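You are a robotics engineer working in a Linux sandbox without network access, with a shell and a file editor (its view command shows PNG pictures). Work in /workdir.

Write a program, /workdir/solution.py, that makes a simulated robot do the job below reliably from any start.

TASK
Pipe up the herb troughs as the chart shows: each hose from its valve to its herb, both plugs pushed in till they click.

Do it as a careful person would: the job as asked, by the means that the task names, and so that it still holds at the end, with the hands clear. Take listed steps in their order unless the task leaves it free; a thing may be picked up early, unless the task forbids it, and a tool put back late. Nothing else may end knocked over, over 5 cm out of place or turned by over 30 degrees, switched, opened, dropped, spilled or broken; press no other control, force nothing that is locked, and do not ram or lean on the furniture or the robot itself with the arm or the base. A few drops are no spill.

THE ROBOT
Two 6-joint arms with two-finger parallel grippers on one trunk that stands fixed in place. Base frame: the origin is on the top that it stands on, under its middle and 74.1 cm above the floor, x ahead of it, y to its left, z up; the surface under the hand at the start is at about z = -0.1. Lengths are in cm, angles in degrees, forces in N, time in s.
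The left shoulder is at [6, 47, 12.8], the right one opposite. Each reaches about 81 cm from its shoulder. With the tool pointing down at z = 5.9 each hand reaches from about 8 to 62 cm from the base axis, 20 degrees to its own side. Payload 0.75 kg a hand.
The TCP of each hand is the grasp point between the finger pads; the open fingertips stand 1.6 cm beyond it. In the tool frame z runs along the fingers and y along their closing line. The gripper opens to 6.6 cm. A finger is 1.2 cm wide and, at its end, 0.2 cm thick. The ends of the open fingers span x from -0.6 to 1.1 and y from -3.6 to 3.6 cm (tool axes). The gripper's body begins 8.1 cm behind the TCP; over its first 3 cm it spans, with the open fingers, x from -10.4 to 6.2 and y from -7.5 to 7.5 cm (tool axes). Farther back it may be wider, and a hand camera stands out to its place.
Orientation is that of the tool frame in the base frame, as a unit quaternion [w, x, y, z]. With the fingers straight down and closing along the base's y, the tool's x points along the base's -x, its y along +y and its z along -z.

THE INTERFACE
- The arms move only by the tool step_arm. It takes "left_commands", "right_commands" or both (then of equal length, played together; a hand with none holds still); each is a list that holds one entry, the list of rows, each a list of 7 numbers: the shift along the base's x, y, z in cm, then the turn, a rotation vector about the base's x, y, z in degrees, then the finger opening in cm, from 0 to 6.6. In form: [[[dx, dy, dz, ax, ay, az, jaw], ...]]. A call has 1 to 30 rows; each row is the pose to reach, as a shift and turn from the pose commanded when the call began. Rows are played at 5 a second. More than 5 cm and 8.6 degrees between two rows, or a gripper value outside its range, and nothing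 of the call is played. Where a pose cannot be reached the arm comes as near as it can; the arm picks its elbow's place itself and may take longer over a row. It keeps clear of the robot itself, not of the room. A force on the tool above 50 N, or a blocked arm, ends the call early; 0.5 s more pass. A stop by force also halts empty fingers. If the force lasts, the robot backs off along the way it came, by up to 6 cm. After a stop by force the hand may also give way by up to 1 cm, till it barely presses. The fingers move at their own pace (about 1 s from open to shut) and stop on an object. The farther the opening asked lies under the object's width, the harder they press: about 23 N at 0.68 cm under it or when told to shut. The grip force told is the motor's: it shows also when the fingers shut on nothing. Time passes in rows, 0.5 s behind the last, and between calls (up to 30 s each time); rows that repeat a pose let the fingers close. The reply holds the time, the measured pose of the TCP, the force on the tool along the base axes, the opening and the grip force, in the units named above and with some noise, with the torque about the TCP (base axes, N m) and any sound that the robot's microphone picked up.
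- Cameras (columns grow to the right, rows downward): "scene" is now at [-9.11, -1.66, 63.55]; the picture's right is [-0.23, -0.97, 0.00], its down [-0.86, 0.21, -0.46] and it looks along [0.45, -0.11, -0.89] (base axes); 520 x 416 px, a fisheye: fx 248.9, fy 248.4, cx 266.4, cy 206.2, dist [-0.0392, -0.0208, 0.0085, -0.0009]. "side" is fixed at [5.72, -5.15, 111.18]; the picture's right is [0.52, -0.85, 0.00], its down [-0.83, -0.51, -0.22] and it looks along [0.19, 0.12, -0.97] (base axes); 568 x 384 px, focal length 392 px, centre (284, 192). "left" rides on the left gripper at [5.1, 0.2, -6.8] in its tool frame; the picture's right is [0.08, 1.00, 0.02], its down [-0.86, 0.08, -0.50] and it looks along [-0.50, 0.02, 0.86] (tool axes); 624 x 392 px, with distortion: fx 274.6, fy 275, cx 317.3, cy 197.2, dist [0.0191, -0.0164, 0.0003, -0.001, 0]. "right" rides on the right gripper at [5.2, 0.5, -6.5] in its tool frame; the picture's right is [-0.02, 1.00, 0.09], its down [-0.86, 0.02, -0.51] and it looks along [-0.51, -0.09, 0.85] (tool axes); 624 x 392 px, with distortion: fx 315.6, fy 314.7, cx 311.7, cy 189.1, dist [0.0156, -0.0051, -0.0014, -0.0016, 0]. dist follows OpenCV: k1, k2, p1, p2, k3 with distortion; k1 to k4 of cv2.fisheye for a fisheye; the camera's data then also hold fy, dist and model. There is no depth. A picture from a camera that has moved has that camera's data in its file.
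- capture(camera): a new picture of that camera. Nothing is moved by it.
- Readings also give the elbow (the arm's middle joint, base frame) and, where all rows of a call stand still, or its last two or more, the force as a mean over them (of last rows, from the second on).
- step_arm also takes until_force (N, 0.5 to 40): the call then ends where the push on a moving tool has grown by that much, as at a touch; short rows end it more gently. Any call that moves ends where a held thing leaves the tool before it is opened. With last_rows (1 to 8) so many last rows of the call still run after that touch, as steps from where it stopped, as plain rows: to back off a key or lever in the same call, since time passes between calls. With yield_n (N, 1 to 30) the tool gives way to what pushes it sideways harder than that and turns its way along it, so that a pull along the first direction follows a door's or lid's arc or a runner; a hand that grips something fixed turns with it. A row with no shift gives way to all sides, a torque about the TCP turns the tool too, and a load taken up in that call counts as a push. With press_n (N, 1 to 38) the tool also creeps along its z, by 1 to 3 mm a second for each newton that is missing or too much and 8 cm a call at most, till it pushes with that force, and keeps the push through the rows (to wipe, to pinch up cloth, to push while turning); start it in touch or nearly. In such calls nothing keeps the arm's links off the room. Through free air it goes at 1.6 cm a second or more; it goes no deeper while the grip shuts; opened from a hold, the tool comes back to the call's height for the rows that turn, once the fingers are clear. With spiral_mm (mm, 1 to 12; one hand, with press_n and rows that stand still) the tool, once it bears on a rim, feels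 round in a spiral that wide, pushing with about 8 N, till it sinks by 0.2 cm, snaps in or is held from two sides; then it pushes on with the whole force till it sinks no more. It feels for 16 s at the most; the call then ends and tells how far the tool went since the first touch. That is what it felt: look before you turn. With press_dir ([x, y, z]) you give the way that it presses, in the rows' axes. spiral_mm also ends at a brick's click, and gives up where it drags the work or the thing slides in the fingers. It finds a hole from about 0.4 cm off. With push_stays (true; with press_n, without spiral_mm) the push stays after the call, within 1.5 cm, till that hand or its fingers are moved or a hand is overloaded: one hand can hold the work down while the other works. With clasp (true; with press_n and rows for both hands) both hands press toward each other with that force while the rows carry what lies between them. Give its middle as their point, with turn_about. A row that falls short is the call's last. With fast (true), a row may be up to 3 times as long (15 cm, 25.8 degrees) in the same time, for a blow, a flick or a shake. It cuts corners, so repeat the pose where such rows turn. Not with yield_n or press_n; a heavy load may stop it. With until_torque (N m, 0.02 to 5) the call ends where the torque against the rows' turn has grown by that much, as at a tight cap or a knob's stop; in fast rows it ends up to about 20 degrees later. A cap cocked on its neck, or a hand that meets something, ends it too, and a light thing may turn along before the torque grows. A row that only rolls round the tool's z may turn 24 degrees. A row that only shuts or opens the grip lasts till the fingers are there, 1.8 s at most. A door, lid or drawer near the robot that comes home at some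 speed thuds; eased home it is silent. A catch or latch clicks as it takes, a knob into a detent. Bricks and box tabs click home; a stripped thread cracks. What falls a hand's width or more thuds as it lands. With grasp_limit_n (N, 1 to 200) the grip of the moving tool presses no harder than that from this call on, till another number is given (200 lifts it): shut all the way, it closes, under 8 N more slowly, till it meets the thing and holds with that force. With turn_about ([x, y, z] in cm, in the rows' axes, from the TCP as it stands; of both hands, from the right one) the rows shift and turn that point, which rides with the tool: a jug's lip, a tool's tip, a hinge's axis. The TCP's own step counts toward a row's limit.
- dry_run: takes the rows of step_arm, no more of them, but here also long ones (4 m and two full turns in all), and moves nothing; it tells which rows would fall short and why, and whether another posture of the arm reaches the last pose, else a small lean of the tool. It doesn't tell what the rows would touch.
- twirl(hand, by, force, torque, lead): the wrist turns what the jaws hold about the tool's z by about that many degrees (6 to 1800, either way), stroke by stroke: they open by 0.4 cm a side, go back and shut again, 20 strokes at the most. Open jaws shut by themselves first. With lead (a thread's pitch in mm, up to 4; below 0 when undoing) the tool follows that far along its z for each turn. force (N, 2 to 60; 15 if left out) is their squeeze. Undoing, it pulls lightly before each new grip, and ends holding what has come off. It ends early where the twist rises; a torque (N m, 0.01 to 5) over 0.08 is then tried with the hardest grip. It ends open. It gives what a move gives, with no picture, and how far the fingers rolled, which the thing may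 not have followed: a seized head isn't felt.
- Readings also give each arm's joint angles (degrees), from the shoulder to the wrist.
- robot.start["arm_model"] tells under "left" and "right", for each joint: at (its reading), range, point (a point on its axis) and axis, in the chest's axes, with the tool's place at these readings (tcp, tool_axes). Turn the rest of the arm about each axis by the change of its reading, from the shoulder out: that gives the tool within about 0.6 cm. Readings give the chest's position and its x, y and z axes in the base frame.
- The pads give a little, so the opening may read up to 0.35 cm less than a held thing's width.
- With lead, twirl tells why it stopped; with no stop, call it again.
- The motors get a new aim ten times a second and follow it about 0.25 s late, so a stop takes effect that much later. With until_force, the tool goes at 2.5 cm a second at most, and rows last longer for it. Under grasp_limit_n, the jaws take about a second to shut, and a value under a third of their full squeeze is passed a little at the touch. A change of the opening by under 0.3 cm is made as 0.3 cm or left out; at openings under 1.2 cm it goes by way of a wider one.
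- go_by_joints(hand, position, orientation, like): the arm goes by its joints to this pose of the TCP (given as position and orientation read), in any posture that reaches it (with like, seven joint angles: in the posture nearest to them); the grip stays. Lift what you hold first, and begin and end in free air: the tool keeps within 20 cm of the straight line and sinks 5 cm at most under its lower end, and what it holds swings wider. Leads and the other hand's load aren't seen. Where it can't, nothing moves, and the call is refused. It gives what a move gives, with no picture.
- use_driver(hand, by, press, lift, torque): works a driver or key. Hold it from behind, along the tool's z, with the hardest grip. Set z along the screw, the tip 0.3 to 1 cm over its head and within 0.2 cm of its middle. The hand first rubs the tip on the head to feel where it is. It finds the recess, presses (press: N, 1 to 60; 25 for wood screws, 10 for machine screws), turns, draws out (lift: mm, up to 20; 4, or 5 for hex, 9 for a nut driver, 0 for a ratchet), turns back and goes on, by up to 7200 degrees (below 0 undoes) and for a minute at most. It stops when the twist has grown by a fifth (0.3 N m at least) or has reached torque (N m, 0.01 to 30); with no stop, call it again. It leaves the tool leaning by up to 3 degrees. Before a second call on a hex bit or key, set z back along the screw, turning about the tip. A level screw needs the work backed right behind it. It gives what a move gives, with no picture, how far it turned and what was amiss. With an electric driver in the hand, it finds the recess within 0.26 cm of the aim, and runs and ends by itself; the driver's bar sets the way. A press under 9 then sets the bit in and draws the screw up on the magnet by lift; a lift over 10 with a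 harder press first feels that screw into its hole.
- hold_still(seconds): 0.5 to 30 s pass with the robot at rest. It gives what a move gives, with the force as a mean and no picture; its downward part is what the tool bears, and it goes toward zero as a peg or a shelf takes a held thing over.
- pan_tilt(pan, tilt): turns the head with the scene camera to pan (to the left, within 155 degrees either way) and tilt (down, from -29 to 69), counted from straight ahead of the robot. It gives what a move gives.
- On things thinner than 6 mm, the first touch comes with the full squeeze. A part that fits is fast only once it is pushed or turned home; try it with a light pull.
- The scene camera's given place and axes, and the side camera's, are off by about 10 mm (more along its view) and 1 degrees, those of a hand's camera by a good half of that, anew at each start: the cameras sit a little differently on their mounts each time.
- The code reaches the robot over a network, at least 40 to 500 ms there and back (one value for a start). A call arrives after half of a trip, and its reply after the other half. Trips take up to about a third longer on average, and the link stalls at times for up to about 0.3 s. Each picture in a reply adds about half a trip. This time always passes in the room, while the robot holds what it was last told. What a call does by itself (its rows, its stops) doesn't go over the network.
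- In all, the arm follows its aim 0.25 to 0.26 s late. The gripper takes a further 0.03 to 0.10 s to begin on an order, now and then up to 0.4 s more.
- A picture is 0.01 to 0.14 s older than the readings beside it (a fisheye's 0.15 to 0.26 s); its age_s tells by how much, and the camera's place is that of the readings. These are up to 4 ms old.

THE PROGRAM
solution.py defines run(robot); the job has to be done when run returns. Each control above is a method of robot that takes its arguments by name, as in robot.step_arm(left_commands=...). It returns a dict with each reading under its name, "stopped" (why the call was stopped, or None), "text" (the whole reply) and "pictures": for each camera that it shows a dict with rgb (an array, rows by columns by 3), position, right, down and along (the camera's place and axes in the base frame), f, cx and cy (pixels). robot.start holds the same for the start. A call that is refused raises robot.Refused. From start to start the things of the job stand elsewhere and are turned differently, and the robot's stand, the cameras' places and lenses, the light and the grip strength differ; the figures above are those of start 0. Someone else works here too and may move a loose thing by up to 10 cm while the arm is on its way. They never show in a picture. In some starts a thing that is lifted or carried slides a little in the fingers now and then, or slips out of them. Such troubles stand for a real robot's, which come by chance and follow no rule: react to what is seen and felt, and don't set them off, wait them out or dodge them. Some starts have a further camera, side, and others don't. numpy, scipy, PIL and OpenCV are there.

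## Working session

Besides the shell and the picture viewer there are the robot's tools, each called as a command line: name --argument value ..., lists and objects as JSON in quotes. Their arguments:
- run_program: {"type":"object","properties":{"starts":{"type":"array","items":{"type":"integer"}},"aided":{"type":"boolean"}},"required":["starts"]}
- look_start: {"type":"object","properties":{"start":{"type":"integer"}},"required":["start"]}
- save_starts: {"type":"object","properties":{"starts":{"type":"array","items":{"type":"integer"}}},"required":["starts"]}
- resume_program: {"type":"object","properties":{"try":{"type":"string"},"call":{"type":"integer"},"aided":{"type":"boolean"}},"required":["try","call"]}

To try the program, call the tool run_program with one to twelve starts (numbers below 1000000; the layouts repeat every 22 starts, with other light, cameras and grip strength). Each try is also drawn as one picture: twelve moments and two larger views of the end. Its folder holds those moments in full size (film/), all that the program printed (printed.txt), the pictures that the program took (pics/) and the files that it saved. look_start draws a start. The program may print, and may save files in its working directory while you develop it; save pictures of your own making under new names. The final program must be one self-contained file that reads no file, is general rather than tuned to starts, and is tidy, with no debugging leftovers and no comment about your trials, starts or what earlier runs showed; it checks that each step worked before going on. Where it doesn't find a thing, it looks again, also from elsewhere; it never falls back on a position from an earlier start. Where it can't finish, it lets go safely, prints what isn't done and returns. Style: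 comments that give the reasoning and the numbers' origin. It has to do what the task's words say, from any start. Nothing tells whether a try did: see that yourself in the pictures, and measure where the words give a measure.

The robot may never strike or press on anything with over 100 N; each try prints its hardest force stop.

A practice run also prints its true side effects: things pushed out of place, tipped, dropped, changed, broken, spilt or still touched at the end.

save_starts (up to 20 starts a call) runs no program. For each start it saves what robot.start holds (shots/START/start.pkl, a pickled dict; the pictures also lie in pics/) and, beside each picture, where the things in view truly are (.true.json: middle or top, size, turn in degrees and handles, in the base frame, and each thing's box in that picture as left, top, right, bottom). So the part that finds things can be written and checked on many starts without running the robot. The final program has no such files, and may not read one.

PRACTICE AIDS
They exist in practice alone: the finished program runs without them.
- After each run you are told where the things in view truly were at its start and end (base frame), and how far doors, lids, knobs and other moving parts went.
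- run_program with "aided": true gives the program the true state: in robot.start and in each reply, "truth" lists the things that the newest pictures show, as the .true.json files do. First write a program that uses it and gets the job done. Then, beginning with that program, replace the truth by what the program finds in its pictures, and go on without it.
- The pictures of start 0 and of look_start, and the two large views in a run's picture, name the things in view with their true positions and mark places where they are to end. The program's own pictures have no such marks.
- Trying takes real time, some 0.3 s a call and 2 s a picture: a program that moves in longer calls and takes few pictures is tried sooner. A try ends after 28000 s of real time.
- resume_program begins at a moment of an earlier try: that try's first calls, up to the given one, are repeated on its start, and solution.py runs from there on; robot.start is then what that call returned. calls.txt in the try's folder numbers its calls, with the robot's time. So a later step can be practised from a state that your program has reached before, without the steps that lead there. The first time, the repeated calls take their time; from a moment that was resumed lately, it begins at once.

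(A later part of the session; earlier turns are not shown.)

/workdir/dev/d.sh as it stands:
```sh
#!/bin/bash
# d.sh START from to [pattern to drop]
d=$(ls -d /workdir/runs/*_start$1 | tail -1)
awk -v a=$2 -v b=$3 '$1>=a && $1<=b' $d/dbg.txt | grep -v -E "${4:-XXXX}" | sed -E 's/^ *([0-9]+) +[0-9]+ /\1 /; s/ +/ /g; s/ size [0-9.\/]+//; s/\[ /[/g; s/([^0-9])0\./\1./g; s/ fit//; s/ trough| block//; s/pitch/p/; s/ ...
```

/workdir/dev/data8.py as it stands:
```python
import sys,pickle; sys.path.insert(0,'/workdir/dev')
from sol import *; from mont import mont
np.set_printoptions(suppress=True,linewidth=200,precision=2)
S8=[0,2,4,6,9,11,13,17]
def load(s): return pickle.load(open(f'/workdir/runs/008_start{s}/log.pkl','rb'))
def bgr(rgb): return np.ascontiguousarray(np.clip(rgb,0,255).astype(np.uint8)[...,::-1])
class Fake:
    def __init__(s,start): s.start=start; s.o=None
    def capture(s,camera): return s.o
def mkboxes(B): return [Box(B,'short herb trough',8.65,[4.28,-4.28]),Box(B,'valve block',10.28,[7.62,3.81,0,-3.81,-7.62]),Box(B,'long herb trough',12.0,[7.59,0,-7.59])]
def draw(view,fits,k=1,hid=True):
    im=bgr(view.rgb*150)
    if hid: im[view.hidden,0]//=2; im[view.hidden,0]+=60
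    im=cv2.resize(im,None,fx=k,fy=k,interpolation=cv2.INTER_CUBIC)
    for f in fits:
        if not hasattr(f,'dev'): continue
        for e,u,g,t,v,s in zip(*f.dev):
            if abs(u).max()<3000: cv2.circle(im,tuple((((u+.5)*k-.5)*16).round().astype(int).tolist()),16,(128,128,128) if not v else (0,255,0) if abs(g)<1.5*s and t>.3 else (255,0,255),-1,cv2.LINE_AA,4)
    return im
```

```bash
cd /workdir && cat parts/40_things.py parts/50_plan.py
```

```text
# ---------------------------------------------------------------------------
# The things
# ---------------------------------------------------------------------------
def cuboid(xs, ys, zs):
    return np.array(list(itertools.product(xs, ys, zs)), float)


def circle(x, radius, y=0.0, z=0.0):
    """Points round a circle that faces along x."""
    angles = np.linspace(0, 2 * np.pi, 32, endpoint=False)
    return np.c_[np.full(32, x), y + radius * np.cos(angles), z + radius * np.sin(angles)]


def rounded(corners, radius):
    """Points on a cuboid whose edges are rounded off."""
    octant = unit(cuboid(*[[0, 0.45, 1]] * 3)[1:])
    return (corners[:, None] + radius * (octant - 1) * np.sign(corners - corners.mean(axis=0))[:, None]).reshape(-1, 3)


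class Fingers(Thing):
    """An arm's own fingertips, which show how its camera sits on the hand."""

    colour, index, in_front = "black", [], True

    def __init__(self, arm):
        self.frame, self.gap = arm.pose, arm.opening / 2 + 0.02

    def wedge(self, side, length):
        """A finger's last cm: its end, 1 by 0.15 cm, and how it grows from there."""
        end = np.array([[-0.4, 0, 0], [0.6, 0, 0], [0.6, 0.15, 0], [-0.4, 0.15, 0]]) + [0, self.gap, FINGER_END]
        growth = np.array([[-0.295, 0.075, -1], [0.21, 0.075, -1], [0.21, 0.434, -1], [-0.295, 0.434, -1]])
        return np.vstack([end, end + length * growth]) * [1, side, 1]

    def edges(self, view):
        edges = np.vstack([self.outline(view, TINT, self.wedge(side, 4.3), 90) for side in (1, -1)])
        return edges[edges[:, 2] > FINGER_END - 4]

    def features(self, view):
        return np.array([-view.grey, -view.grey])

    def hide(self, view):
        # Farther back the fingers bulge out of the wedge; there their blackness tells.
        for side in (1, -1):
            corners = self.wedge(side, 7.0)
            bulge = np.vstack([corners, corners[4:] + [0.3, 1.5 * side, 0]])
            view.hidden |= view.fill(self.world(corners), 3) | view.fill(self.world(bulge), 5) & widen(view.grey < 0.1, 2)


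class Box(Thing):
    """The valve block or a trough. Its frame stands on the table under its
    middle, with x pointing the way that plugs go in."""

    in_front = False

    def __init__(self, belief, name, half_length, sockets):
        self.belief, self.name, self.half_length, self.sockets = belief, name, half_length, sockets
        self.is_trough = name != "valve block"
        self.colour = "clay" if self.is_trough else "green"
        self.pose = belief.add(0, np.ones(3))
        self.index = np.r_[self.pose, belief.room]
        self.filled, self.labels = set(), {}        # by the socket's y
        self.marks = np.zeros((0, 6))               # points on the digits' edges, and the way into the paint
        if self.is_trough:
            self.body = cuboid(4.57 * SIGNS, half_length * SIGNS, [0.3, 9.19])
            plants = [cuboid([-3, 3], y + 3 * SIGNS, [9, 14]) for y in sockets]
            self.bulk = [cuboid(4.7 * SIGNS, (half_length + 0.2) * SIGNS, [0, 9.3]), *plants]
        else:       # the green part, which fills the front half of a grey foot
            self.body = rounded(cuboid([-FACE, 0.05], half_length * SIGNS, [2.09, 8.17]), 0.23)
            handles = cuboid([-4.0, -0.4], 8.5 * SIGNS, [8, 10])
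            self.bulk = [self.body, cuboid(4.8 * SIGNS, (half_length + 0.7) * SIGNS, [0, 2.2]), handles]

    def frame(self):
        x, y, yaw = self.belief.x[self.pose]
        return np.array([x, y, self.belief.table]), self.belief.size * turn([0, 0, yaw])

    @property
    def yaw(self):
        return self.belief.x[self.pose[2]]

    def edges(self, view):
        edges = [self.outline(view, TINT, self.body, 70)]
        if view.arm is None:    # the scene camera shows no finer detail
            return edges[0]
        for y in self.sockets:
            if y not in self.filled:
                edges.append(self.outline(view, DARK, circle(-FACE, HOLE_R, y, SOCKET_Z), 12))
            if y not in self.filled and self.is_trough:
                edges.append(self.outline(view, TINT, circle(-FACE, DISC_R, y, SOCKET_Z), 20, -1))
            if self.is_trough:
                label = cuboid([-FACE], y + LABEL_HALF[0] * SIGNS, LABEL_Z + LABEL_HALF[1] * SIGNS)
                edges.append(self.outline(view, TINT, label, 24, -1))
        if len(self.marks):
            points, inward = self.marks[:, :3], self.marks[:, 3:]
            normals = unit(view.project(self.world(points + 0.01 * inward)) - view.project(self.world(points)))
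            edges.append(np.c_[points, normals, np.full(len(points), DARK)])
        return np.vstack(edges)

    def locate(self, view, allowed):
        """Looks for the box among the allowed pixels of a scene picture, unless it
        still shows best where it was. Tells whether it was found."""
        stayed = Fit(view, self).met
        if stayed > 0.8:
            return True
        patches = blobs(widen(view.masks[self.colour] & allowed, 2), 300)[:2]
        before, sigma, guesses = (self.belief.x.copy(), self.belief.cov.copy()), [2.5, 2.5, 14], []
        for pixels, yaw in itertools.product(patches, range(-75, 76, 25)):
            place = view.on_level(pixels, self.belief.table + 5).mean(axis=0)
            self.belief.reset(self.pose, [*(place - self.body[:, 0].mean() * heading(yaw))[:2], yaw], sigma)
            fit = Fit(view, self)
            if abs(fit.values(self.pose)[2]) < 88:      # from afar its back looks like its front
                guesses.append((fit.met, *fit.values(self.pose)))
        if guesses and max(guesses)[0] > stayed + 0.1:
            self.belief.reset(self.pose, max(guesses)[1:], sigma)
            if learn(view, self):
                return True
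        self.belief.x, self.belief.cov = before
        return stayed > 0.6

    def read_labels(self, view):
        for y in set(self.sockets) - set(self.labels):
            half, ink = ((2.65, 0.65), -1) if self.is_trough else ((0.8, 0.75), 1)
            label = lettering(view, self, -FACE, y - half[0] * SIGNS, LABEL_Z, half[1], ink)
            if label is not None:
                self.labels[y] = label
                if not self.is_trough:
                    self.trace_digit(view, y)

    def trace_digit(self, view, y):
        """Notes a digit's outline: between the fingers it is often all that shows of the block."""
        steps = np.linspace(-0.72, 0.72, 60)
        field = cuboid([-FACE], y + steps, LABEL_Z + steps).reshape(60, 60, 3)
        patch = blur(view.sample(view.grey, self.world(field)), 1.0)
        paint = np.uint8(patch > np.percentile(patch, [20, 97]).mean())
        j, i = np.vstack(cv2.findContours(paint, cv2.RETR_LIST, cv2.CHAIN_APPROX_NONE)[0])[::10, 0].T
        inward = unit(np.dstack([0 * patch, *np.gradient(patch)]))
        self.marks = np.vstack([self.marks, np.c_[field[i, j], inward[i, j]]])


class Plug(Thing):
    """The plug that is being worked on, lying in the room or held by an arm.
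    Its frame is at the barrel's middle, with x towards the spigot."""

    BARREL = np.vstack([circle(way * (BODY_HALF - bevel), BODY_R - 0.08 + bevel) for way in SIGNS for bevel in (0, 0.08)])
    SPIGOT = np.vstack([circle(BODY_HALF, SPIGOT_R), circle(TIP - 0.1, SPIGOT_R)])
    SLEEVE = np.vstack([circle(-BODY_HALF, SLEEVE_R), circle(-TIP, SLEEVE_END_R)])
    HOSE = np.vstack([circle(-TIP, SLEEVE_END_R), circle(-TIP - 2, 2 * HOSE_R)])

    def __init__(self, belief):
        self.belief, self.colour, self.arm = belief, None, None
        self.pose = belief.add(0, np.ones(5))       # place, yaw and pitch
        self.index = np.r_[self.pose, belief.room]

    def expect(self, colour, place, yaw, sigma=(0.6, 0.6, 0.4, 10, 5)):
        """Starts from a rough sighting. The plug may rest on a hose or another plug."""
        self.colour, self.arm = colour, None
        self.belief.reset(self.pose, [*(place - self.belief.table * UP), yaw, 0], sigma)

    def take(self, arm):
        """From now on the plug rides with the hand, whose pads have centred and squared it."""
        (place, axes), (p, rot) = self.frame(), arm.pose()
        x, _, z = (place - p) @ rot
        way = axes[:, 0] @ rot @ TOOL_DOWN
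        self.arm = arm
        self.belief.reset(self.pose, [x, 0, z, 180 * (way[0] < 0), pitch_of(way)], [0.2, 0.07, 0.2, 1.0, 4])

    def hide(self, view):
        for part in (self.BARREL, self.SPIGOT, self.SLEEVE, self.HOSE):
            view.hidden |= view.fill(self.world(part), 2)

    @property
    def in_front(self):
        return self.arm is not None

    @property
    def place(self):
        return self.frame()[0]

    @property
    def way(self):
        return unit(self.frame()[1][:, 0])

    @property
    def tilt(self):
        """The tilt of the hand that holds it, when the plug is level."""
        return -self.belief.x[self.pose[4]]

    def frame(self):
        *place, yaw, pitch = self.belief.x[self.pose]
        axes = self.belief.size * turn([0, 0, yaw]) @ turn([0, -pitch, 0])
        if self.arm is None:
            return place + self.belief.table * UP, axes
        p, rot = self.arm.pose()
        return p + rot @ place, rot @ TOOL_DOWN @ axes

    def edges(self, view):
        return np.vstack([self.outline(view, TINT, self.BARREL, 50, beside=[self.SLEEVE, self.HOSE]),
                          self.outline(view, TINT, self.SLEEVE, 30, -1, beside=[self.HOSE], before=[self.BARREL]),
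                          self.outline(view, DARK, self.SLEEVE, 24, beside=[self.HOSE, self.BARREL]),
                          self.outline(view, DARK, self.SPIGOT, 10, beside=[self.BARREL])])

    def features(self, view):
        """In the fingers' shadow the barrel is a third as bright, so contrast is judged locally."""
        features = super().features(view)
        if features is not None:
            features[TINT] /= np.clip(blur(cv2.dilate(blur(features[TINT], 1), np.ones((15, 15))), 2), 0.4, 1)
        return features


class Chart(Thing):
    """The chart. Its frame is at the middle of its lower edge, with x into the board."""

    colour, in_front = "blue", False
    HALF, HEIGHT, RAISED, LEAN = 21.45, 30.5, 12.6, 12.0
    HEADER = cuboid([0], HALF * SIGNS, [25.7, HEIGHT])
    ROWS = 4.2 + 4.07 * np.arange(4, -1, -1)
    SWATCHES, DIGITS, WORDS = (9.9, -5.6), (18.3, 14.2), (-8.45, -20.6)     # places along y

    def __init__(self, belief):
        self.belief = belief
        self.pose = belief.add(0, np.ones(4))
        self.index = np.r_[self.pose, belief.room]

    def frame(self):
        x, y, z, yaw = self.belief.x[self.pose]
        return np.array([x, y, self.belief.table + z]), turn([0, 0, yaw]) @ turn([0, self.LEAN, 0])

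    def edges(self, view):
        swatches = [cuboid([0], y + 2.3 * SIGNS, z + 1.1 * SIGNS) for y in self.SWATCHES for z in self.ROWS]
        return np.vstack([self.outline(view, 0, self.HEADER, 80), *(self.outline(view, 1, s, 8) for s in swatches)])

    def features(self, view):
        return np.array([-view.grey, np.ptp(view.rgb, axis=2)])     # the header is dark, the swatches coloured

    def locate(self, view):
        """The header is the largest dark patch in front of the back wall."""
        height = self.belief.table + self.RAISED + 27.5
        for pixels in blobs((view.grey < 0.5) & view.fill(cuboid([45, 90], [-35, 35], [height])), 80)[:3]:
            x, y, _ = view.on_level([pixels.mean(axis=0)], height)[0]
            self.belief.reset(self.pose, [x - 5.8, y, self.RAISED, 0], [3, 3, 0.3, 5])
            if learn(view, self):
                return True
        return False

    def read(self, view):
        """Each row's colour, and the pictures of its valve number and its herb."""
        shares = [[view.sample(view.masks[colour], self.world(cuboid([0], self.SWATCHES, z + 0.4 * SIGNS))).mean()
                   for colour in COLOURS] for z in self.ROWS]
        colours = [COLOURS[k] for k in linear_sum_assignment(shares, maximize=True)[1]]
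        digits = [lettering(view, self, 0, self.DIGITS, z + 0.35, 2.0) for z in self.ROWS]
        words = [lettering(view, self, 0, self.WORDS, z + 0.3, 2.0) for z in self.ROWS]
        return colours, digits, words


def lettering(view, thing, x, ys, z, half_height, ink=-1):
    """The print in a field of a thing's face, cut to its own extent and brought to
    a common size; None if any of the field is hidden. ink is 1 for light print."""
    down, across = np.linspace(z + half_height, z - half_height, 40), np.linspace(*ys, 120)
    field = thing.world(cuboid([x], across, down).reshape(120, 40, 3).swapaxes(0, 1))
    if view.sample(~view.hidden, field).min() < 0.99:
        return None
    patch = ink * view.sample(view.grey, field)
    patch -= np.percentile(patch, 20)
    inked = patch > 0.5 * np.percentile(patch, 97)
    rows, columns = np.flatnonzero(inked.mean(axis=1) > 0.08), np.flatnonzero(inked.mean(axis=0) > 0.06)
    if len(rows) < 5 or len(columns) < 5:
        return None
    patch = patch[rows[0]:rows[-1] + 1, columns[0]:columns[-1] + 1]
    patch = blur(cv2.resize(patch, (48, 16), interpolation=cv2.INTER_AREA), 1.0).ravel()
    return unit(patch - patch.mean())


def trace_hose(view, ground, place, yaw, length):
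    """Follows the hose from a plug by a beam search for the blackest gently bent
    line. Returns its points, half a centimetre apart, and their blackness."""
    black = np.where(ground, ramp(view.rgb.max(axis=2), 0.55, 0.3), 0.3)      # what is hidden may be hose
    black = blur(black, 0.15 * view.f[0] / norm(place - view.p))
    paths = np.r_[(place - TIP * heading(yaw))[:2], view.belief.table + 0.4][None, None]
    ways, scores, bends = np.radians([yaw + 180.0]), np.zeros(1), np.radians([0, -5, 5, -12, 12, -22, 22])
    for _ in range(int(2 * length)):
        parent, bend = np.divmod(np.arange(len(ways) * len(bends)), len(bends))
        ways = ways[parent] + bends[bend]
        ends = paths[parent, -1] + 0.5 * np.c_[np.cos(ways), np.sin(ways), 0 * ways]
        scores = scores[parent] + view.sample(black, ends) - 4 * bends[bend] ** 2
        # Of paths that end alike only the best goes on.
        order = np.argsort(-scores)
        kept = order[np.sort(np.unique(np.c_[8 * ends, 12 * ways][order].round(), axis=0, return_index=True)[1])[:200]]
        paths, ways, scores = np.hstack([paths[parent[kept]], ends[kept, None]]), ways[kept], scores[kept]
    return paths[0], view.sample(black, paths[0])


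def find_plugs(view, colour, allowed, most=2):
    """Loose plugs of a colour among the allowed pixels, the clearest first, as
    (place, yaw). A plug is a barrel of colour with a black hose behind it."""
    mask, tint = view.masks[colour] & allowed, view.rgb @ np.float32(TINTS[colour])
    if colour == "white":   # it differs from the table round it by its brightness alone, most of all in blue
        window = (21, 21) if view.fisheye else (121, 121)
        around = cv2.blur(mask * tint, window) / (cv2.blur(np.float32(mask), window) + 1e-3)
        tint = 2.5 * (tint / (around + 1e-3) - 1.1)
    paint = mask * np.clip(tint / 0.5, 0, 1)
    pixels = np.argwhere(cv2.blur(paint, (3, 3)) > 0.6)[:, ::-1]
    if len(pixels) == 0:
        return []
    places = view.on_level(pixels[::1 + len(pixels) // 800], view.belief.table + BODY_R + 0.1)
    yaws = np.arange(-180, 180, 10)
    turns = np.array([turn([0, 0, yaw]).T for yaw in yaws])

    def mean(image, points):
        return view.sample(image, places[:, None, None] + points @ turns).mean(axis=-1)

    rim = np.vstack([cuboid([-0.8, 0, 0.8], 1.25 * SIGNS, [0]), cuboid(2.1 * SIGNS, 0.5 * SIGNS, [0])])
    dark = allowed * np.clip((0.85 - view.rgb.max(axis=2)) / 0.4, 0, 1)
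    score = (mean(paint, cuboid([-1, -0.5, 0, 0.5, 1], [-0.35, 0, 0.35], [0])) - 0.7 * mean(paint, rim)
             + 0.6 * mean(dark, cuboid(np.linspace(-3.8, -1.9, 5), [0], [-0.15]))
             - 0.25 * mean(dark, cuboid([3.0, 3.5, 4.0], [0], [-0.3])))
    found = []
    while len(found) < most and score.max() > 0.7:      # a clear plug scores about 1.4
        k, way = np.unravel_index(score.argmax(), score.shape)
        found.append((places[k], yaws[way]))
        offsets = (places - places[k]) @ turns[way].T
        score[(abs(offsets[:, 0]) < 2.2) & (abs(offsets[:, 1]) < 1.1)] = 0
    return found


# ---------------------------------------------------------------------------
# Choosing postures and ways that keep clear of the room
# ---------------------------------------------------------------------------
# Balls (x, y, z, radius; tool frame) that cover the nearly shut fingers, and the
# hand: the fingers' rail, motor, camera, the bracket opposite it, and the wrist.
FINGERS = np.array([[x * front, y * side, z, r] for front in (1, -1) for side in (1, -1) for x, y, z, r in
                    [(0.2, 1.1, 1.1, 0.5), (0.5, 1.5, -0.7, 0.8), (0.8, 2.0, -2.4, 1.15),
                     (1.0, 2.5, -4.4, 1.6), (1.0, 3.0, -6.4, 2.0)]])
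HAND = np.array([[0, 5.3, -9, 2.9], [0, -5.3, -9, 2.9], [0, 0, -11, 3.5], [5.3, 0, -7.6, 1.7],
                 [-6.5, 0, -11.5, 2.7], [-9.5, 0, -12, 3.0], [0, 0, -15, 3.5], [0, 0, -19, 4.3]])
PADDING = 0.4                           # by about so much the hand's balls are too large
CARRY = 3.0     # a carried plug's height above the sockets


def backed(p, rot, by=4.0):
    """A hand's pose, drawn back along its fingers."""
    return p - by * rot[:, 2], rot


def grip_pose(place, yaw, tilt, roll=0.0, pitch=0.0):
    """The hand's pose for a plug. The fingertips reach down to half a millimetre
    above its underside, and the pads cross it a little ahead of its middle,
    which leaves the spigot less leverage to tip it in the grip."""
    sin, cos = np.sin(np.radians(tilt)), np.cos(np.radians(tilt))
    height = FINGER_END * cos + max(0.6 * sin, -0.4 * sin) - BODY_R + 0.05
    axes = turn([0, 0, yaw]) @ turn([0, -pitch, 0]) @ turn([roll, 0, 0])
    return place + axes @ [0.25 - height * sin / cos, 0, height], axes @ attitude(0, tilt)


class Planner:
    """Rates postures, and finds ways between them."""

    def __init__(self, boxes, chart, plug):
        self.boxes, self.chart, self.plug = boxes, chart, plug
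        self.tether = None      # where the plug's hose is fixed, if its other end is connected

    def obstacles(self):
        """Origins, axes, lower and upper corners of the blocks to keep out of."""
        origin, axes = self.chart.frame()
        level = origin, turn([0, 0, yaw_of(axes[:, 0])])
        # The chart stands in the middle of a niche 122 cm wide, on two feet.
        blocks = [((origin, axes), cuboid([-0.3, 30], 22 * SIGNS, [-0.7, 31])),
                  (level, cuboid([14, 40], [-70, 70], [-20, 90])),
                  ((np.zeros(3), np.eye(3)), cuboid([-12, 5], [-5, 5], [-5, 75]))]      # the robot's post
        for side in (1, -1):
            blocks += [(level, cuboid([-90, 40], [60 * side, 90 * side], [-20, 90])),
                       (level, cuboid([-1.5, 14], [16 * side, 18.5 * side], [-20, -11]))]
        for box in self.boxes:
            plugs = [cuboid([-FACE - 3.4, -FACE], y + 0.6 * SIGNS, SOCKET_Z + 0.6 * SIGNS) for y in box.filled]
            blocks += [((box.frame()[0], turn([0, 0, box.yaw])), part * box.belief.size) for part in box.bulk + plugs]
        return [np.array(column) for column in zip(*[(*frame, c.min(axis=0), c.max(axis=0)) for frame, c in blocks])]

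    def gaps(self, points):
        origins, axes, low, high = self.obstacles()
        local = np.einsum("nbi,bij->nbj", points[:, None] - origins, axes)
        return norm(local - np.clip(local, low, high)).min(axis=1)

    def span(self, places):
        """How far the plug's hose has to reach from its fixed end."""
        return 0.0 if self.tether is None else norm(places - self.tether)

    def clearance(self, arm, track, margin=0.0, load=()):
        """The least room, less the margin, that the fingers with their load
        (more balls) have along a track, and that the rest of the arm has."""
        balls, centres = np.vstack([*load, FINGERS, HAND]), []
        for q in track:
            tcp, tool, joints, _ = arm.chain.links(q)
            centres.append(np.vstack([tcp + balls[:, :3] @ tool.T, np.linspace(joints[4], joints[2], 6)]))
        centres, hand = np.array(centres), slice(len(balls) - len(HAND), len(balls))
        gaps = self.gaps(centres.reshape(-1, 3)).reshape(len(track), -1) - np.reshape(margin, (-1, 1))
        # The robot keeps the hand out of a drum round the arm's foot (sounded with dry_run).
        aside, above = norm(centres[:, hand, :2] - arm.chain.points[0, :2]), centres[:, hand, 2]
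        drum = np.hypot(np.maximum(aside - 13, 0), np.maximum(above - 11.5, 0))
        gaps[:, hand] = np.min([gaps[:, hand], drum, above - arm.belief.table], axis=0)
        room = gaps.min(axis=0) - np.r_[balls[:, 3], np.full(5, 3.5), 6.0]      # forearm and elbow
        return room[:hand.start].min(), room[hand.start:].min()

    def strain(self, arm, track):
        """0 for easy postures, a few units for awkward ones, inf for impossible ones."""
        if not arm.chain.allows(track, 6):
            return np.inf
        fingers, hand = self.clearance(arm, track)
        stretch = max(map(arm.chain.stretch, track))
        if fingers < 0 or hand < -PADDING or stretch > 59.7:
            return np.inf
        straight_wrist = ramp(abs(track[:, 4]).min(), 22, 4)    # there its rolling joints must spin
        return (2 * ramp(hand, 1.5, 0) + 2 * ramp(hand, 0, -PADDING) + 2 * ramp(stretch, 56, 60)
                + 4 * straight_wrist ** 2 + ramp(abs(track[:, 3]).max(), 100, 170))

    def rate(self, arm, poses):
        """The strain of a short run of poses, in the posture with the wrist bent down."""
        shoulder, (p, rot) = arm.chain.points[0], poses[0]
        swing = wrap(yaw_of(p - 20 * rot[:, 2] - shoulder) - yaw_of(arm.chain.tcp - shoulder))
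        q = arm.chain.at + [swing * arm.chain.axes[0, 2], 0, 0, 0, 0, 0]
        lead_in = arm.chain.follow(q, between([arm.chain.pose(q), poses[0]], 15, 25))
        if lead_in is None:
            return np.inf
        return self.strain(arm, arm.chain.follow(wrap(lead_in[-1]), poses))

    def route(self, arm, goal):
        """Poses to pass on the way to the goal: none if the straight line is
        free, else the shortest detour. Height counts double, since lifting a
        plug drags its hose about. None if there is no way."""
        (p0, r0), (p1, r1) = arm.pose(), goal
        halfway = turn(turn_of(r1 @ r0.T) / 2) @ r0
        middles = (p0 + p1) / 2 + cuboid([6, 0, -6, -12, -20], [-16, -8, 0, 8, 16], [0, 6, 13])
        detour = norm(middles - p0) + norm(middles - p1) + middles[:, 2]
        middles = middles[np.argsort(detour)]
        high = [np.r_[p[:2], max(p[2], 22.0)] for p in (p0, p1)]
        options = [[], *([(middle, halfway)] for middle in middles), [(high[0], r0), (high[1], r1)]]
        # The wrist may have to turn the long way round.
        options += [[(high[0], r0), ((high[0] + high[1]) / 2, attitude(yaw, 0)), (high[1], r1)] for yaw in (0, 90, -90)]
        load = ()
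        if self.plug.arm is arm:
            load = np.c_[(self.plug.world(cuboid([-2, 0.7, 2], [0], [0])) - p0) @ r0, [0.4, 0.7, 0.2]]
            # No detour may draw the hose taut; the shortest is 40 cm long, and bends at both ends.
            leash = max(self.span(p0), self.span(p1), 31) + 1
            options = [via for via in options if all(self.span(p) < leash for p, _ in via)]
        ways = []
        for via in options:
            poses = between([(p0, r0), *via, goal], 3.0, 6.0)
            track = arm.chain.follow(arm.q, poses)
            if not arm.chain.allows(track, 5) or abs(np.diff([arm.q, *track], axis=0)).max() > 35:
                continue
            # A moving arm strays by a centimetre or two. The first step is
            # excused: the hand may start close to something.
            first = int(len(track) > 1)
            stray = [0.25 * max(min(norm(p - p0) - 3, norm(p - p1)), 0) for p, _ in poses[first:]]
            for margin in (0.0, 0.6, 1.4, 2.9):
                fingers, hand = self.clearance(arm, track[first:], np.minimum(stray, margin), load)
                if fingers < 0 or hand < -PADDING:
                    break
                ways.append((margin, via))
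            else:
                return via
        return max(ways, key=lambda way: way[0], default=(0, None))[1]

    def go(self, arm, goal):
        via = self.route(arm, goal)
        if via is None:
            raise Setback(f"the {arm.name} arm finds no free way")
        arm.move(*goal, via=via)
```

```bash
cd /workdir && cat dev/o_noway.py; cat dev/dump.py; cat dev/o_pull.py; cat dev/t_job.py | head -150; cat dev/ev.py
```

```text
"""o_noway.py RUNDIR CALL: explains a failing Planner.go at that call"""
import sys; sys.path.insert(0,'/workdir/dev')
from replay import *
d=rundir(sys.argv[1]); n=int(sys.argv[2]); m=module(d+'/solution.py')
go=m.Planner.go
def go2(s,arm,goal):
    if R.k>=n and s.route(arm,goal) is None:
        print('from',arm.pose()[0],arm.q.round(0),'to',goal[0],'z',goal[1][:,2],'rate',s.rate(arm,[goal]))
        for via in ([],[((arm.pose()[0]+goal[0])/2*[1,1,0]+[0,0,22],m.attitude(0,0))]):
            tr=arm.chain.follow(arm.q,m.between([arm.pose(),*via,goal],3,6))
            print(None if tr is None else (tr[::max(1,len(tr)//6)].round(0),tr[-1].round(0),[np.round(s.clearance(arm,tr[k:k+1]),1).tolist() for k in (0,1,2,len(tr)//2,len(tr)-1)]))
        print(arm.chain.range.T); raise Done()
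    return go(s,arm,goal)
m.Planner.go=go2
R=Replay(d)
try: m.run(R)
except Done: pass
import sys; sys.path.insert(0,'/workdir/dev')
from replay import *; from sol import *; from data8 import Fake
_R={}
def states(name):
    f=sorted(glob.glob(f'/workdir/dump/*{name if "start" in name else "_start"+name}.pkl'))[-1]; S=pickle.load(open(f,'rb')); last=None
    for s in S:
        s['run']=f.split('/')[-1][:-4]
        if s['kind']=='scene': last=s
        s['scene']=last
    return S
def view_of(j,s):
    R=_R[s['run']]; e=[e for e in R.log if e.get('o',{}).get('pic')==s['pic']][0]; p=dict(list(e['o']['pictures'].values())[0]); p['rgb']=cv2.imread(R.files[s['pic']-1])[...,::-1].copy()
    arm=s['arm'] and j.arms[s['arm']=='right']
    v=View(p,j.belief,arm.mount if arm else j.head,arm); v.raw=p['rgb']
    if arm: arm.opening=6.6 if s['kind']=='pull' else 2.4; Fingers(arm).hide(v)
    else: v.p,v.rot=s['p'],s['rot']
    return v
def thaw(s):
    if s['run'] not in _R: _R.clear(); _R[s['run']]=Replay('/workdir/runs/'+s['run'])
    j=Job(Fake(_R[s['run']].start)); n=len(s['x']); j.belief.x[:n]=s['x']; j.belief.cov[:n,:n]=s['cov']
    for a,q,tc in zip(j.arms,s['q'],s['tc']): a.q_read=q; a.table_colour=tc
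    for c,k,y,f,sb in s['ends']:
        j.ends.append(End(c,j.boxes[k],y)); j.ends[-1].setbacks=sb; j.ends[-1].clicked=f
        if f: j.boxes[k].filled.add(y)
    j.plug.colour=s['colour']; j.scene=view_of(j,s['scene']); return j,(j.scene if s['kind']=='scene' else view_of(j,s))
def pic(v): return np.ascontiguousarray(np.uint8(255*(v.raw[...,::-1]/255.)**.7))
def line(im,v,P,c,k=1,w=1): cv2.polylines(im,[np.int32(16*((v.project(P)+.5)*k-.5))],False,c,w,cv2.LINE_AA,4)
from dump import *
ims=[]
for a in sys.argv[1:]:
    r,n=a.split('@'); s=[s for s in states(r) if s['kind']=='pull' and s['n']==int(n)][0]; j,v=thaw(s); im=pic(v)
    line(im,v,s['path'][0],(0,255,0))
    if s['r']:
        P=np.array([p+FINGER_END*rot[:,2] for p,rot in s['r'][1:]]); P[:,2]+=.4; line(im,v,P,(0,0,255)); cv2.circle(im,v.project(P[0]).astype(int),7,(0,0,255),1)
    c=v.project(j.plug.place).astype(int); x0=np.clip(c[0]-190,0,624-380); ims.append(im[:290,x0:x0+380])
mont(ims,'/workdir/view/a.png',4,1.2,sys.argv[1:])


# ---- dev hooks
OV=None
def hook(cls,name,before=None,after=None):
    f=getattr(cls,name)
    def g(*a,**k):
        if before: before(*a,**k)
        r=f(*a,**k)
        if after:
            try: after(r,*a,**k)
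            except Exception as e: dbg('hookerr',name,repr(e))
        return r
    setattr(cls,name,g)
def perr(P):
    if not t_plugs(P.colour): return ''
    at,ax=P.frame(); tp,td=t_near(P.colour,at); ax=square_up(ax)
    return f'err {(at-tp)@ax} yaw {wrap(yaw_of(ax[:,0])-yaw_of(td)):.0f} pitch {pitch_of(ax[:,0]):.0f}/{pitch_of(td):.0f}'
def berr(b):
    t_boxes(); k=b.name[0]
    if k not in TB: return ''
    return f'err {np.r_[b.frame()[0]-TB[k]["c"],b.yaw-TB[k]["yaw"]]} size {b.belief.size:.3f}/{TB[k]["s"]:.3f}'
def a_accept(r,fit,*a,**k):
    th=fit.thing; name=getattr(th,'name',type(th).__name__)
    extra=perr(th) if isinstance(th,Plug) else berr(th) if isinstance(th,Box) else ''
    if isinstance(th,Plug) and th.arm: extra=f'held {th.belief.x[th.pose]} '+extra
    dbg('      fit',f'p{SPY.pic}',name,'ok' if r else 'NO',f'{fit.met:.2f}/{fit.seen:.0f} z{norm(fit.z):.1f}',extra)
    if OV: OV(fit)
hook(Fit,'accept',after=a_accept)
hook(Job,'grip',before=lambda j,arm,t,*a,**k:dbg('PICK',arm.name,j.plug.colour,j.belief.x[j.plug.pose],*a,t),after=lambda r,j,arm,*a,**k:dbg('  gripped',arm.opening,j.belief.x[j.plug.pose]))
hook(Job,'connect',before=lambda j,arm,e:dbg(' CONNECT',e,e.y,j.approach(arm,e,j.plug.tilt)))
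hook(Job,'reseat',before=lambda j,e:dbg(' CONNECT',e,e.y,'CHECK reseat'))
ROLL=[0]
hook(Job,'line_up',before=lambda j,arm,e,roll:ROLL.append(roll))
hook(Job,'work_in',before=lambda j,arm,e,ro:dbg('  work_in roll',ro),after=lambda r,j,arm,e,ro:dbg('  work_in ->',r if e.clicked or not r else 'Stuck'))
hook(Job,'twist',before=lambda j,arm,pose,angles,push:dbg('    twist',int(angles),float(push)))
hook(Job,'lay_down',before=lambda *a,**k:dbg(' LAY DOWN'))
hook(Job,'way_in',after=lambda r,j,v:dbg(' WAY',j.plug.colour,f'p{SPY.pic}',np.array(r)))
hook(Job,'plan_pull',after=lambda r,j,v,e:dbg(' PULL',f'p{SPY.pic}',e,r and (r[0].name,r[1][0],r[2][0])))
hook(Arm,'set_jaw',after=lambda r,a,jaw:jaw==0 and dbg('   shut',a.opening))
hook(Job,'search',before=lambda j,e:dbg('CHECK search',e))
hook(Job,'fetch',before=lambda j,e,p,a:dbg('FETCH',e,p))
hook(Job,'measure_depth',after=lambda r,j,e:dbg('DEPTH' if r is not None and r>.7 else 'CHECK depth',e,r))
hook(Job,'survey',before=lambda j,arm,b:dbg('SURVEY',arm.name,b.name))
hook(Job,'prepare',after=lambda r,j:dbg('ENDS' if [e.y for e in j.ends]==[7.62,3.81,0,-3.81,-7.62,-4.28,7.59,4.28,0,-7.59] else 'CHECK ENDS',[(e.colour[0],e.box.name[0],e.y) for e in j.ends]))
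hook(Job,'candidates',after=lambda r,j:dbg('CANDS',f'p{SPY.pic}',' '.join(f'{o[1].colour[0]}{o[1].box.name[0]}({o[2][0]:.0f},{o[2][1]:.0f},{o[3]:.0f})' for o in r)))
def a_sight(r,j,arm,end,*a,**k):
    s=''; t_boxes(); key=end.box.name[0]
    if key in TB and t_plugs(j.plug.colour):
        tp,td=t_near(j.plug.colour,j.plug.frame()[0]); so,yaw=t_socket(key,end.y)
        fresh=any(t['name'][0]==key and t['name'] in NOM for t in SPY.truth)
        s=f'true {(tp+td*TIP*TB[key]["s"]-so)@turn([0,0,yaw])} yaw {wrap(yaw_of(td)-yaw):.0f} pitch {pitch_of(td):.0f}'+('' if fresh else ' (stale)')
    dbg('    sight',r[1],'' if r[0] else 'unseen',s)
hook(Job,'sight_socket',after=a_sight)
def a_move(r,arm,p,rot,*a,**k):
    at,ax=arm.pose(); q=arm.chain.solve(p,rot,arm.q)
    if norm(at-p)>MOVE_TOL and k.get('push') is None: dbg('     moveerr',arm.name[0],at-p,'dq',arm.q-q,'q',arm.q.round(0))
MOVE_TOL=float(__import__('os').environ.get('MOVE_TOL',0.6))
hook(Arm,'move',after=a_move)
def test(robot): return _run(robot)
"""ev.py START from to: compact story"""
import sys,glob,re
d=sorted(glob.glob(f'/workdir/runs/*_start{sys.argv[1]}'))[-1]; a,b=int(sys.argv[2]),int(sys.argv[3]); o=''
R=lambda s,n=0:re.sub(r'-?\d+\.\d*',lambda m:f'{float(m[0]):.{n}f}',re.sub(r'\s+',' ',s)).replace('[ ','[').replace(' ]',']').replace('array','').replace('np.float64','').replace('np.int64','')
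for l in open(d+'/dbg.txt'):
    if not l[:4].strip().isdigit() or not a<=int(l[:4])<=b: continue
    n=int(l[:4]); t=l[10:].strip(); t=re.sub(r'the (\w)\w+ plug at the (\w)\w+ \w+',r'\1\2',t); w=t.split()
    if w[0]=='FETCH': o+=f'\n{n} '+R(t[6:])
    elif w[0]=='WAY': o+=' W'+R(' '.join(w[2:]),2).replace('.00','').replace('0.','.')
    elif w[0]=='PULL': o+=f' {n}PULL '+R(' '.join(w[1:2]+w[3:])).replace('(','').replace(')','').replace("'",'').replace(', ',',')
    elif w[0]=='PICK': o+=' PICK '+w[1][0]+R(' '.join(w[3:]))
    elif w[0]=='CONNECT': o+=f' {n}CON'
    elif w[0]=='LAY': o+=f' {n}LAY'
    elif w[0]=='PRINT': o+=f' {n}!'+t[10:].replace('the ','')[:40]
    elif w[0]=='work_in' and w[1]=='->': o+=f' {n}{w[2]}'
    elif w[0].isupper() and w[0] not in('CANDS','DEPTH','SURVEY','ENDS','CHECK'): o+=' '+R(t,1)[:60]
print(sys.argv[1]+':',o.strip())
```

```bash
cd /workdir && python3 dev/ev.py 37 480 720
```

```text
37: Wp170 [0 0 0 0] PICK r[30 -7 1 60 0] 0 28 495CON 518True
524 rv [29 11 0] Wp186 [0 2 4 0] PICK l[29 11 1 -10 3] 2 35 541CON 585True
591 rs [23 26 1] Wp210 [0 0 0 0] PICK l[23 26 1 78 2] 0 22 606CON 606!left arm finds no free way 606LAY
614 rs [29 21 1] Wp217 [0 0 0 0] PICK l[29 20 1 56 2] 0 22 630CON 630!left arm finds no free way 630LAY
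638 rs [32 24 1] Wp224 [0 0 0 0] PICK l[32 24 1 48 2] 0 22 653CON 653!left arm finds no free way 653LAY
661 rs [29 27 1] Wp231 [0 0 0 0] PICK l[29 26 1 62 2] 0 22 677CON 677!left arm finds no free way 677LAY
685 rs [31 21 1] Wp238 [0 0 0 0] PICK l[32 21 1 45 1] 0 22 700CON 700!left arm finds no free way 700LAY
708 rs [30 15 1] Wp245 [.40 2.50 5.50 0] 714PULL p246 left,[26,8,1],[21,-1,1]
```

```bash
cd /workdir && time python3 dev/o_noway.py 034_start37 600; grep -n "CONNECT" runs/034_start37/dbg.txt | sed -n 9,11p
```

```text
from [23.21 25.75  8.59] [ 61.   1. 120. -14.  75. 144.] to [44.53 17.97  8.26] z [ 0.49  0.08 -0.87] rate 0.0
(array([[ 59.,   3., 117., -17.,  73., 141.],
       [ 57.,   5., 115., -20.,  70., 137.],
       [ 56.,   7., 112., -23.,  67., 134.],
       [ 54.,   9., 110., -25.,  64., 131.],
       [ 52.,  12., 107., -27.,  61., 128.],
       [ 50.,  14., 104., -29.,  57., 125.],
       [ 48.,  16., 101., -31.,  54., 121.],
       [ 47.,  19.,  98., -32.,  50., 118.]]), array([ 47.,  19.,  98., -32.,  50., 118.]), [[12.4, 12.3], [10.2, 10.7], [8.0, 9.1], [5.2, 6.5], [0.1, 3.0]])
(array([[ 60.,   0., 119., -14.,  76., 137.],
       [ 55.,  -2., 112., -13.,  77., 108.],
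       [ 49.,  -2., 104.,  -8.,  80.,  78.],
       [ 43.,   2.,  92.,  -2.,  87.,  49.],
       [ 43.,   4.,  94.,  -5.,  75.,  58.],
       [ 44.,   9.,  99., -15.,  59.,  84.],
       [ 47.,  19.,  98., -32.,  50., 118.]]), array([ 47.,  19.,  98., -32.,  50., 118.]), [[13.9, 11.6], [13.6, 12.1], [13.5, 12.8], [12.6, 15.0], [0.1, 3.0]])
[[-175. -104.    2. -175. -105. -175.]
 [ 175.   70.  178.  175.  126.  175.]]
567: 541  1084  CONNECT the red plug at the valve block 7.62 (np.float64(0.0), np.int64(0), 3.0)
642: 606  1225  CONNECT the red plug at the short trough -4.28 (np.float64(3.946388310019218), np.int64(-20), 3.0)
657: 630  1263  CONNECT the red plug at the short trough -4.28 (np.float64(3.929254274368327), np.int64(-20), 3.0)
real	1m24.536s
user	1m25.529s
sys	0m3.533s
```

```bash
cd /workdir && python3 dev/ev.py 41 0 720; dev/d.sh 41 232 250
```

```text
41: 50 wl [36 -14 0] Wp19 [0 0 0 0] PICK r[36 -14 1 -2 -1] 0 35 65CON 106True
112 yl [40 -10 1] Wp41 [0 0 0 0] PICK r[40 -10 1 -0 0] 0 35 129CON 164True
170 ol [37 -38 1] Wp61 [0 0 0 0] PICK r[37 -37 1 -8 -1] 0 28 187CON 216True
222 bv [45 2 1] Wp79 [.49 0 3.25 1] 228PULL p80 None PICK r[45 2 1 2 -1] 0 35 243CON 247!socket is not where it was 247LAY
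255 rs [35 36 1] Wp89 [0 0 0 0] PICK l[36 36 1 14 -1] 0 35 270CON 311True
317 bv [41 -6 1] Wp111 [0 0 0 0] PICK r[41 -6 1 21 -2] 0 28 332CON 336!socket is not where it was 336LAY
344 bs [40 5 1] Wp120 [.12 0 0 0] 350PULL p121 left,[30,-0,1],[20,-4,1]
361 bs [29 1 1] Wp123 [0 0 0 0] PICK l[29 0 1 30 -1] 0 35 382CON 413True
419 rv [48 20 1] Wp144 [0 0 0 0] PICK l[48 20 1 51 0] 0 20 434LAY
442 rv [40 -1 1] Wp151 [.01 0 0 0] PICK r[40 -1 1 -28 -3] 0 35 459CON 485True
491 ov [39 -22 1] Wp168 [0 0 0 0] PICK r[38 -22 1 -18 -1] 0 20 508LAY
515 wv [42 4 1] Wp175 [.79 0 3.25 1] 521PULL p176 None PICK l[42 4 1 18 -2] 0 20 538LAY
545 ov [39 -22 1] Wp185 [0 0 0 0] PICK r[39 -22 1 -22 0] 0 20 560LAY
567 ov [39 -22 1] Wp192 [0 0 0 0] PICK r[39 -22 1 -25 0] 0 20 582LAY
589 ov [39 -22 1] Wp199 [0 0 0 0] PICK r[39 -22 1 -28 -0] 0 20 606LAY
613 wv [39 3 1] Wp206 [.45 2.50 5.50 1] 619PULL p207 None PICK l[39 3 1 18 -2] 2 20 638LAY
645 wv [35 2 1] Wp217 [.37 2 5.25 1] 651PULL p218 right,[25,-5,1],[11,-5,1]
665 wv [23 -1 1] Wp220 [0 1.50 3.50 0] PICK r[23 -1 1 40 -2] 2 20 682LAY
689 bv [36 8 1] Wp228 [.01 2.50 4.75 0] 695PULL p229 left,[33,11 ,1],[31,14,1]
706 bv [33 12 1] Wp231 [0 0 0 0] PICK l[33 11 1 -54 1] 0 20
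232 p82 Plug ok 1.00/60 z.3 err [.13 .63 .3 ] y 2 p -1/0
234 p83 Plug ok .98/61 z.3 err [.09 .62 .31] y 2 p -1/0
239 p84 Plug ok .98/52 z.2 err [.08 .6 .32] y 2 p -1/0
240 shut 1.26
240 gripped 1.26 [.2 . .97 . -34.88]
242 p85 Plug ok .92/60 z.3 held [.2 -.01 1.01 .12 -34.59] err [.06 .52 .27] y 2 p -1/0
243 CONNECT the blue plug at the valve .00 (np.float64(2.991203511593436), np.int64(-40), 3.0)
245 p86 Plug ok .95/61 z.3 held [.22 -.01 .99 -.37 -34.73] err [.56 .17 .46] y 1 p 0/1
245 p86 valve ok .56/78 z.5 err [-.31 1.01 .09 1.31]
245 sight [-4.21 .04 2.95] true [-4.21 .11 2.96] y 0 p 1
247 p87 Plug ok .90/61 z.2 held [.23 -.01 .98 -.4 -34.67] err [.55 .14 .53] y 2 p 0/1
247 p87 valve NO .36/75 z1.0 err [-.31 1.01 .09 1.31]
247 sight [-3.3 .04 .43] unseen true [-3.27 .17 .36] y 0 p 1
247 PRINT the blue plug at the valve: the socket is not where it was
247 LAY DOWN
```

```bash
cd /workdir && cat dev/scenes.py | head -30; python3 dev/scenes.py 37 585 595 2.0; cp view/a.png view/b.png; python3 dev/replay.py 41 86 87
```

```text
"""scenes.py START first last [scale]: scene pictures (by round) cropped"""
import sys; sys.path.insert(0,'/workdir/dev')
from replay import *
d=rundir(sys.argv[1]); files=sorted([f for f in glob.glob(d+'/pics/*.png') if '/000_' not in f],key=lambda f:int(f.split('/')[-1].split('_')[0]))
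n={e['o']['pic']:e['n'] for e in pickle.load(open(d+'/log.pkl','rb'))['log'] if 'pic' in e.get('o',{})}
sc=[(k+1,f) for k,f in enumerate(files) if 'scene' in f and int(sys.argv[2])<=n[k+1]<=int(sys.argv[3])]
mont([np.uint8(255*(cv2.imread(f)[130:350,110:420]/255.)**.7) for k,f in sc],'/workdir/view/a.png',min(4,len(sc)),float(sys.argv[4]) if sys.argv[4:] else 1.5,[str(n[k]) for k,f in sc])
```

View /workdir/view/b.png

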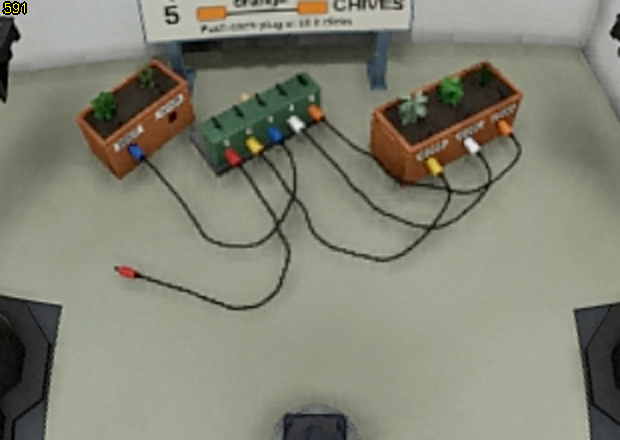

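View /workdir/view/a.png

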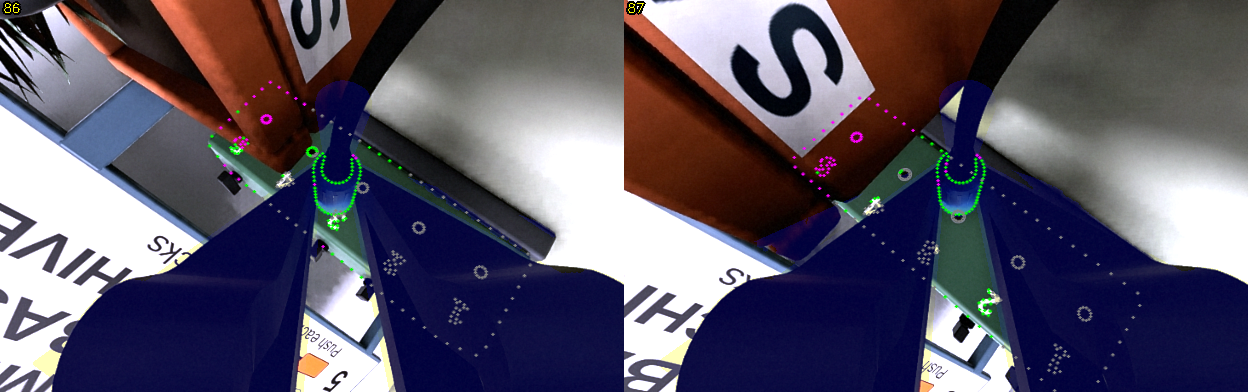

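```bash
cd /workdir && python3 dev/scenes.py 41 40 52 2.0; cp view/a.png view/b.png; python3 dev/scenes.py 41 489 495 2.0; python3 -c "
import cv2,numpy as np
cv2.imwrite('view/a.png',np.hstack([cv2.imread('view/b.png'),cv2.imread('view/a.png')]))"; cat dev/o_ord.py; cat dev/fake.py; ls shots | head -50 | tr '\n' ' '
```

```text
from fake import *
for s in (list(map(int,sys.argv[1:])) or sorted(LY)):
    J=job(s); t=time.process_time(); out=[]
    ends=J.ends[:5]
    while ends:
        h=[max(J.hindrance(e),1.5) for e in ends]; ok=[e for e,x in zip(ends,h) if x==min(h)]
        e=max(ok,key=J.hindrance); g=J.grips_for(e)
        out.append(f"{e.colour[0]}:{g[0][0]:.1f}{g[0][1].name[0]}{g[0][2]}/{J.approach(g[0][1],e,g[0][2])[1]}(h{J.hindrance(e):.1f},{len(ok)}/{len(ends)})" if g else e.colour[0]+':NONE'); e.box.filled.add(e.y); ends.remove(e)
    for e in J.ends[5:]:
        g=J.grips_for(e)
        if not g or g[0][0]>3.5: out.append(f"{e.colour[0]}{e.box.name[0]}:"+(f"{g[0][0]:.1f}{g[0][1].name[0]}{g[0][2]}/{J.approach(g[0][1],e,g[0][2])[1]}" if g else 'NONE'))
    print(s,*out,f'{time.process_time()-t:.0f}s')
import sys,time,glob,os; sys.path.insert(0,'/workdir/dev')
from data8 import *
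def layouts():
    f='/workdir/dev/layouts.pkl'; LY=pickle.load(open(f,'rb')) if os.path.exists(f) else {}
    for d in sorted(glob.glob('/workdir/runs/*_start*')):
        s=int(d.split('start')[-1])%22
        if s in LY or int(d.split('/')[-1][:3])<21 or not os.path.exists(d+'/log.pkl'): continue
        B={}
        for e in pickle.load(open(d+'/log.pkl','rb'))['log'][:50]:
            for t in e.get('o',{}).get('truth',[]):
                if t['name'] in('short herb trough','long herb trough','valve block'): B[t['name'][0]]=(t['centre'],wrap(t['yaw']+90),t['size'])
        if len(B)==3: LY[s]=B
    pickle.dump(LY,open(f,'wb')); return LY
LY=layouts()
CH={0:(53.9,2.5),2:(60,0),3:(60.9,1.4),4:(58.6,1.9),5:(59,-1.2),6:(61.6,-2.2),7:(61.5,5.4),8:(59.1,3.8),9:(62,-1.5),10:(61.9,1.8),11:(56.9,1.2),13:(49.6,4.5),14:(59.5,0),15:(54.8,2.6),16:(56.7,4.6),17:(61.2,3),18:(57.6,11),20:(56.4,-2.8),21:(60,-3.3)}
def job(s):
    rb=Fake(pickle.load(open(f'/workdir/shots/{s}/start.pkl','rb'))); J=Job(rb); L=LY[s%22]; b=J.belief
    for box in J.boxes: c,y,size=L[box.name[0]]; b.x[box.pose]=[c[0],c[1],y]
    b.x[b.room]=[-.4,L['l'][2][0]/24.]
    b.x[J.chart.pose]=[*CH.get(s%22,(57.5,0)),12.6,0]
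    l,sh,v=J.boxes
    J.ends=[End(c,v,y) for c,y in zip(COLOURS,v.sockets)]+[End(c,*e) for c,e in zip(COLOURS,[(sh,-4.28),(l,7.59),(sh,4.28),(l,0.),(l,-7.59)])]
    return J
0 1 10 11 12 13 14 15 16 17 18 19 2 20 21 22 23 24 25 26 27 28 29 3 30 31 32 33 34 35 36 37 38 39 4 5 6 7 8 9 
```

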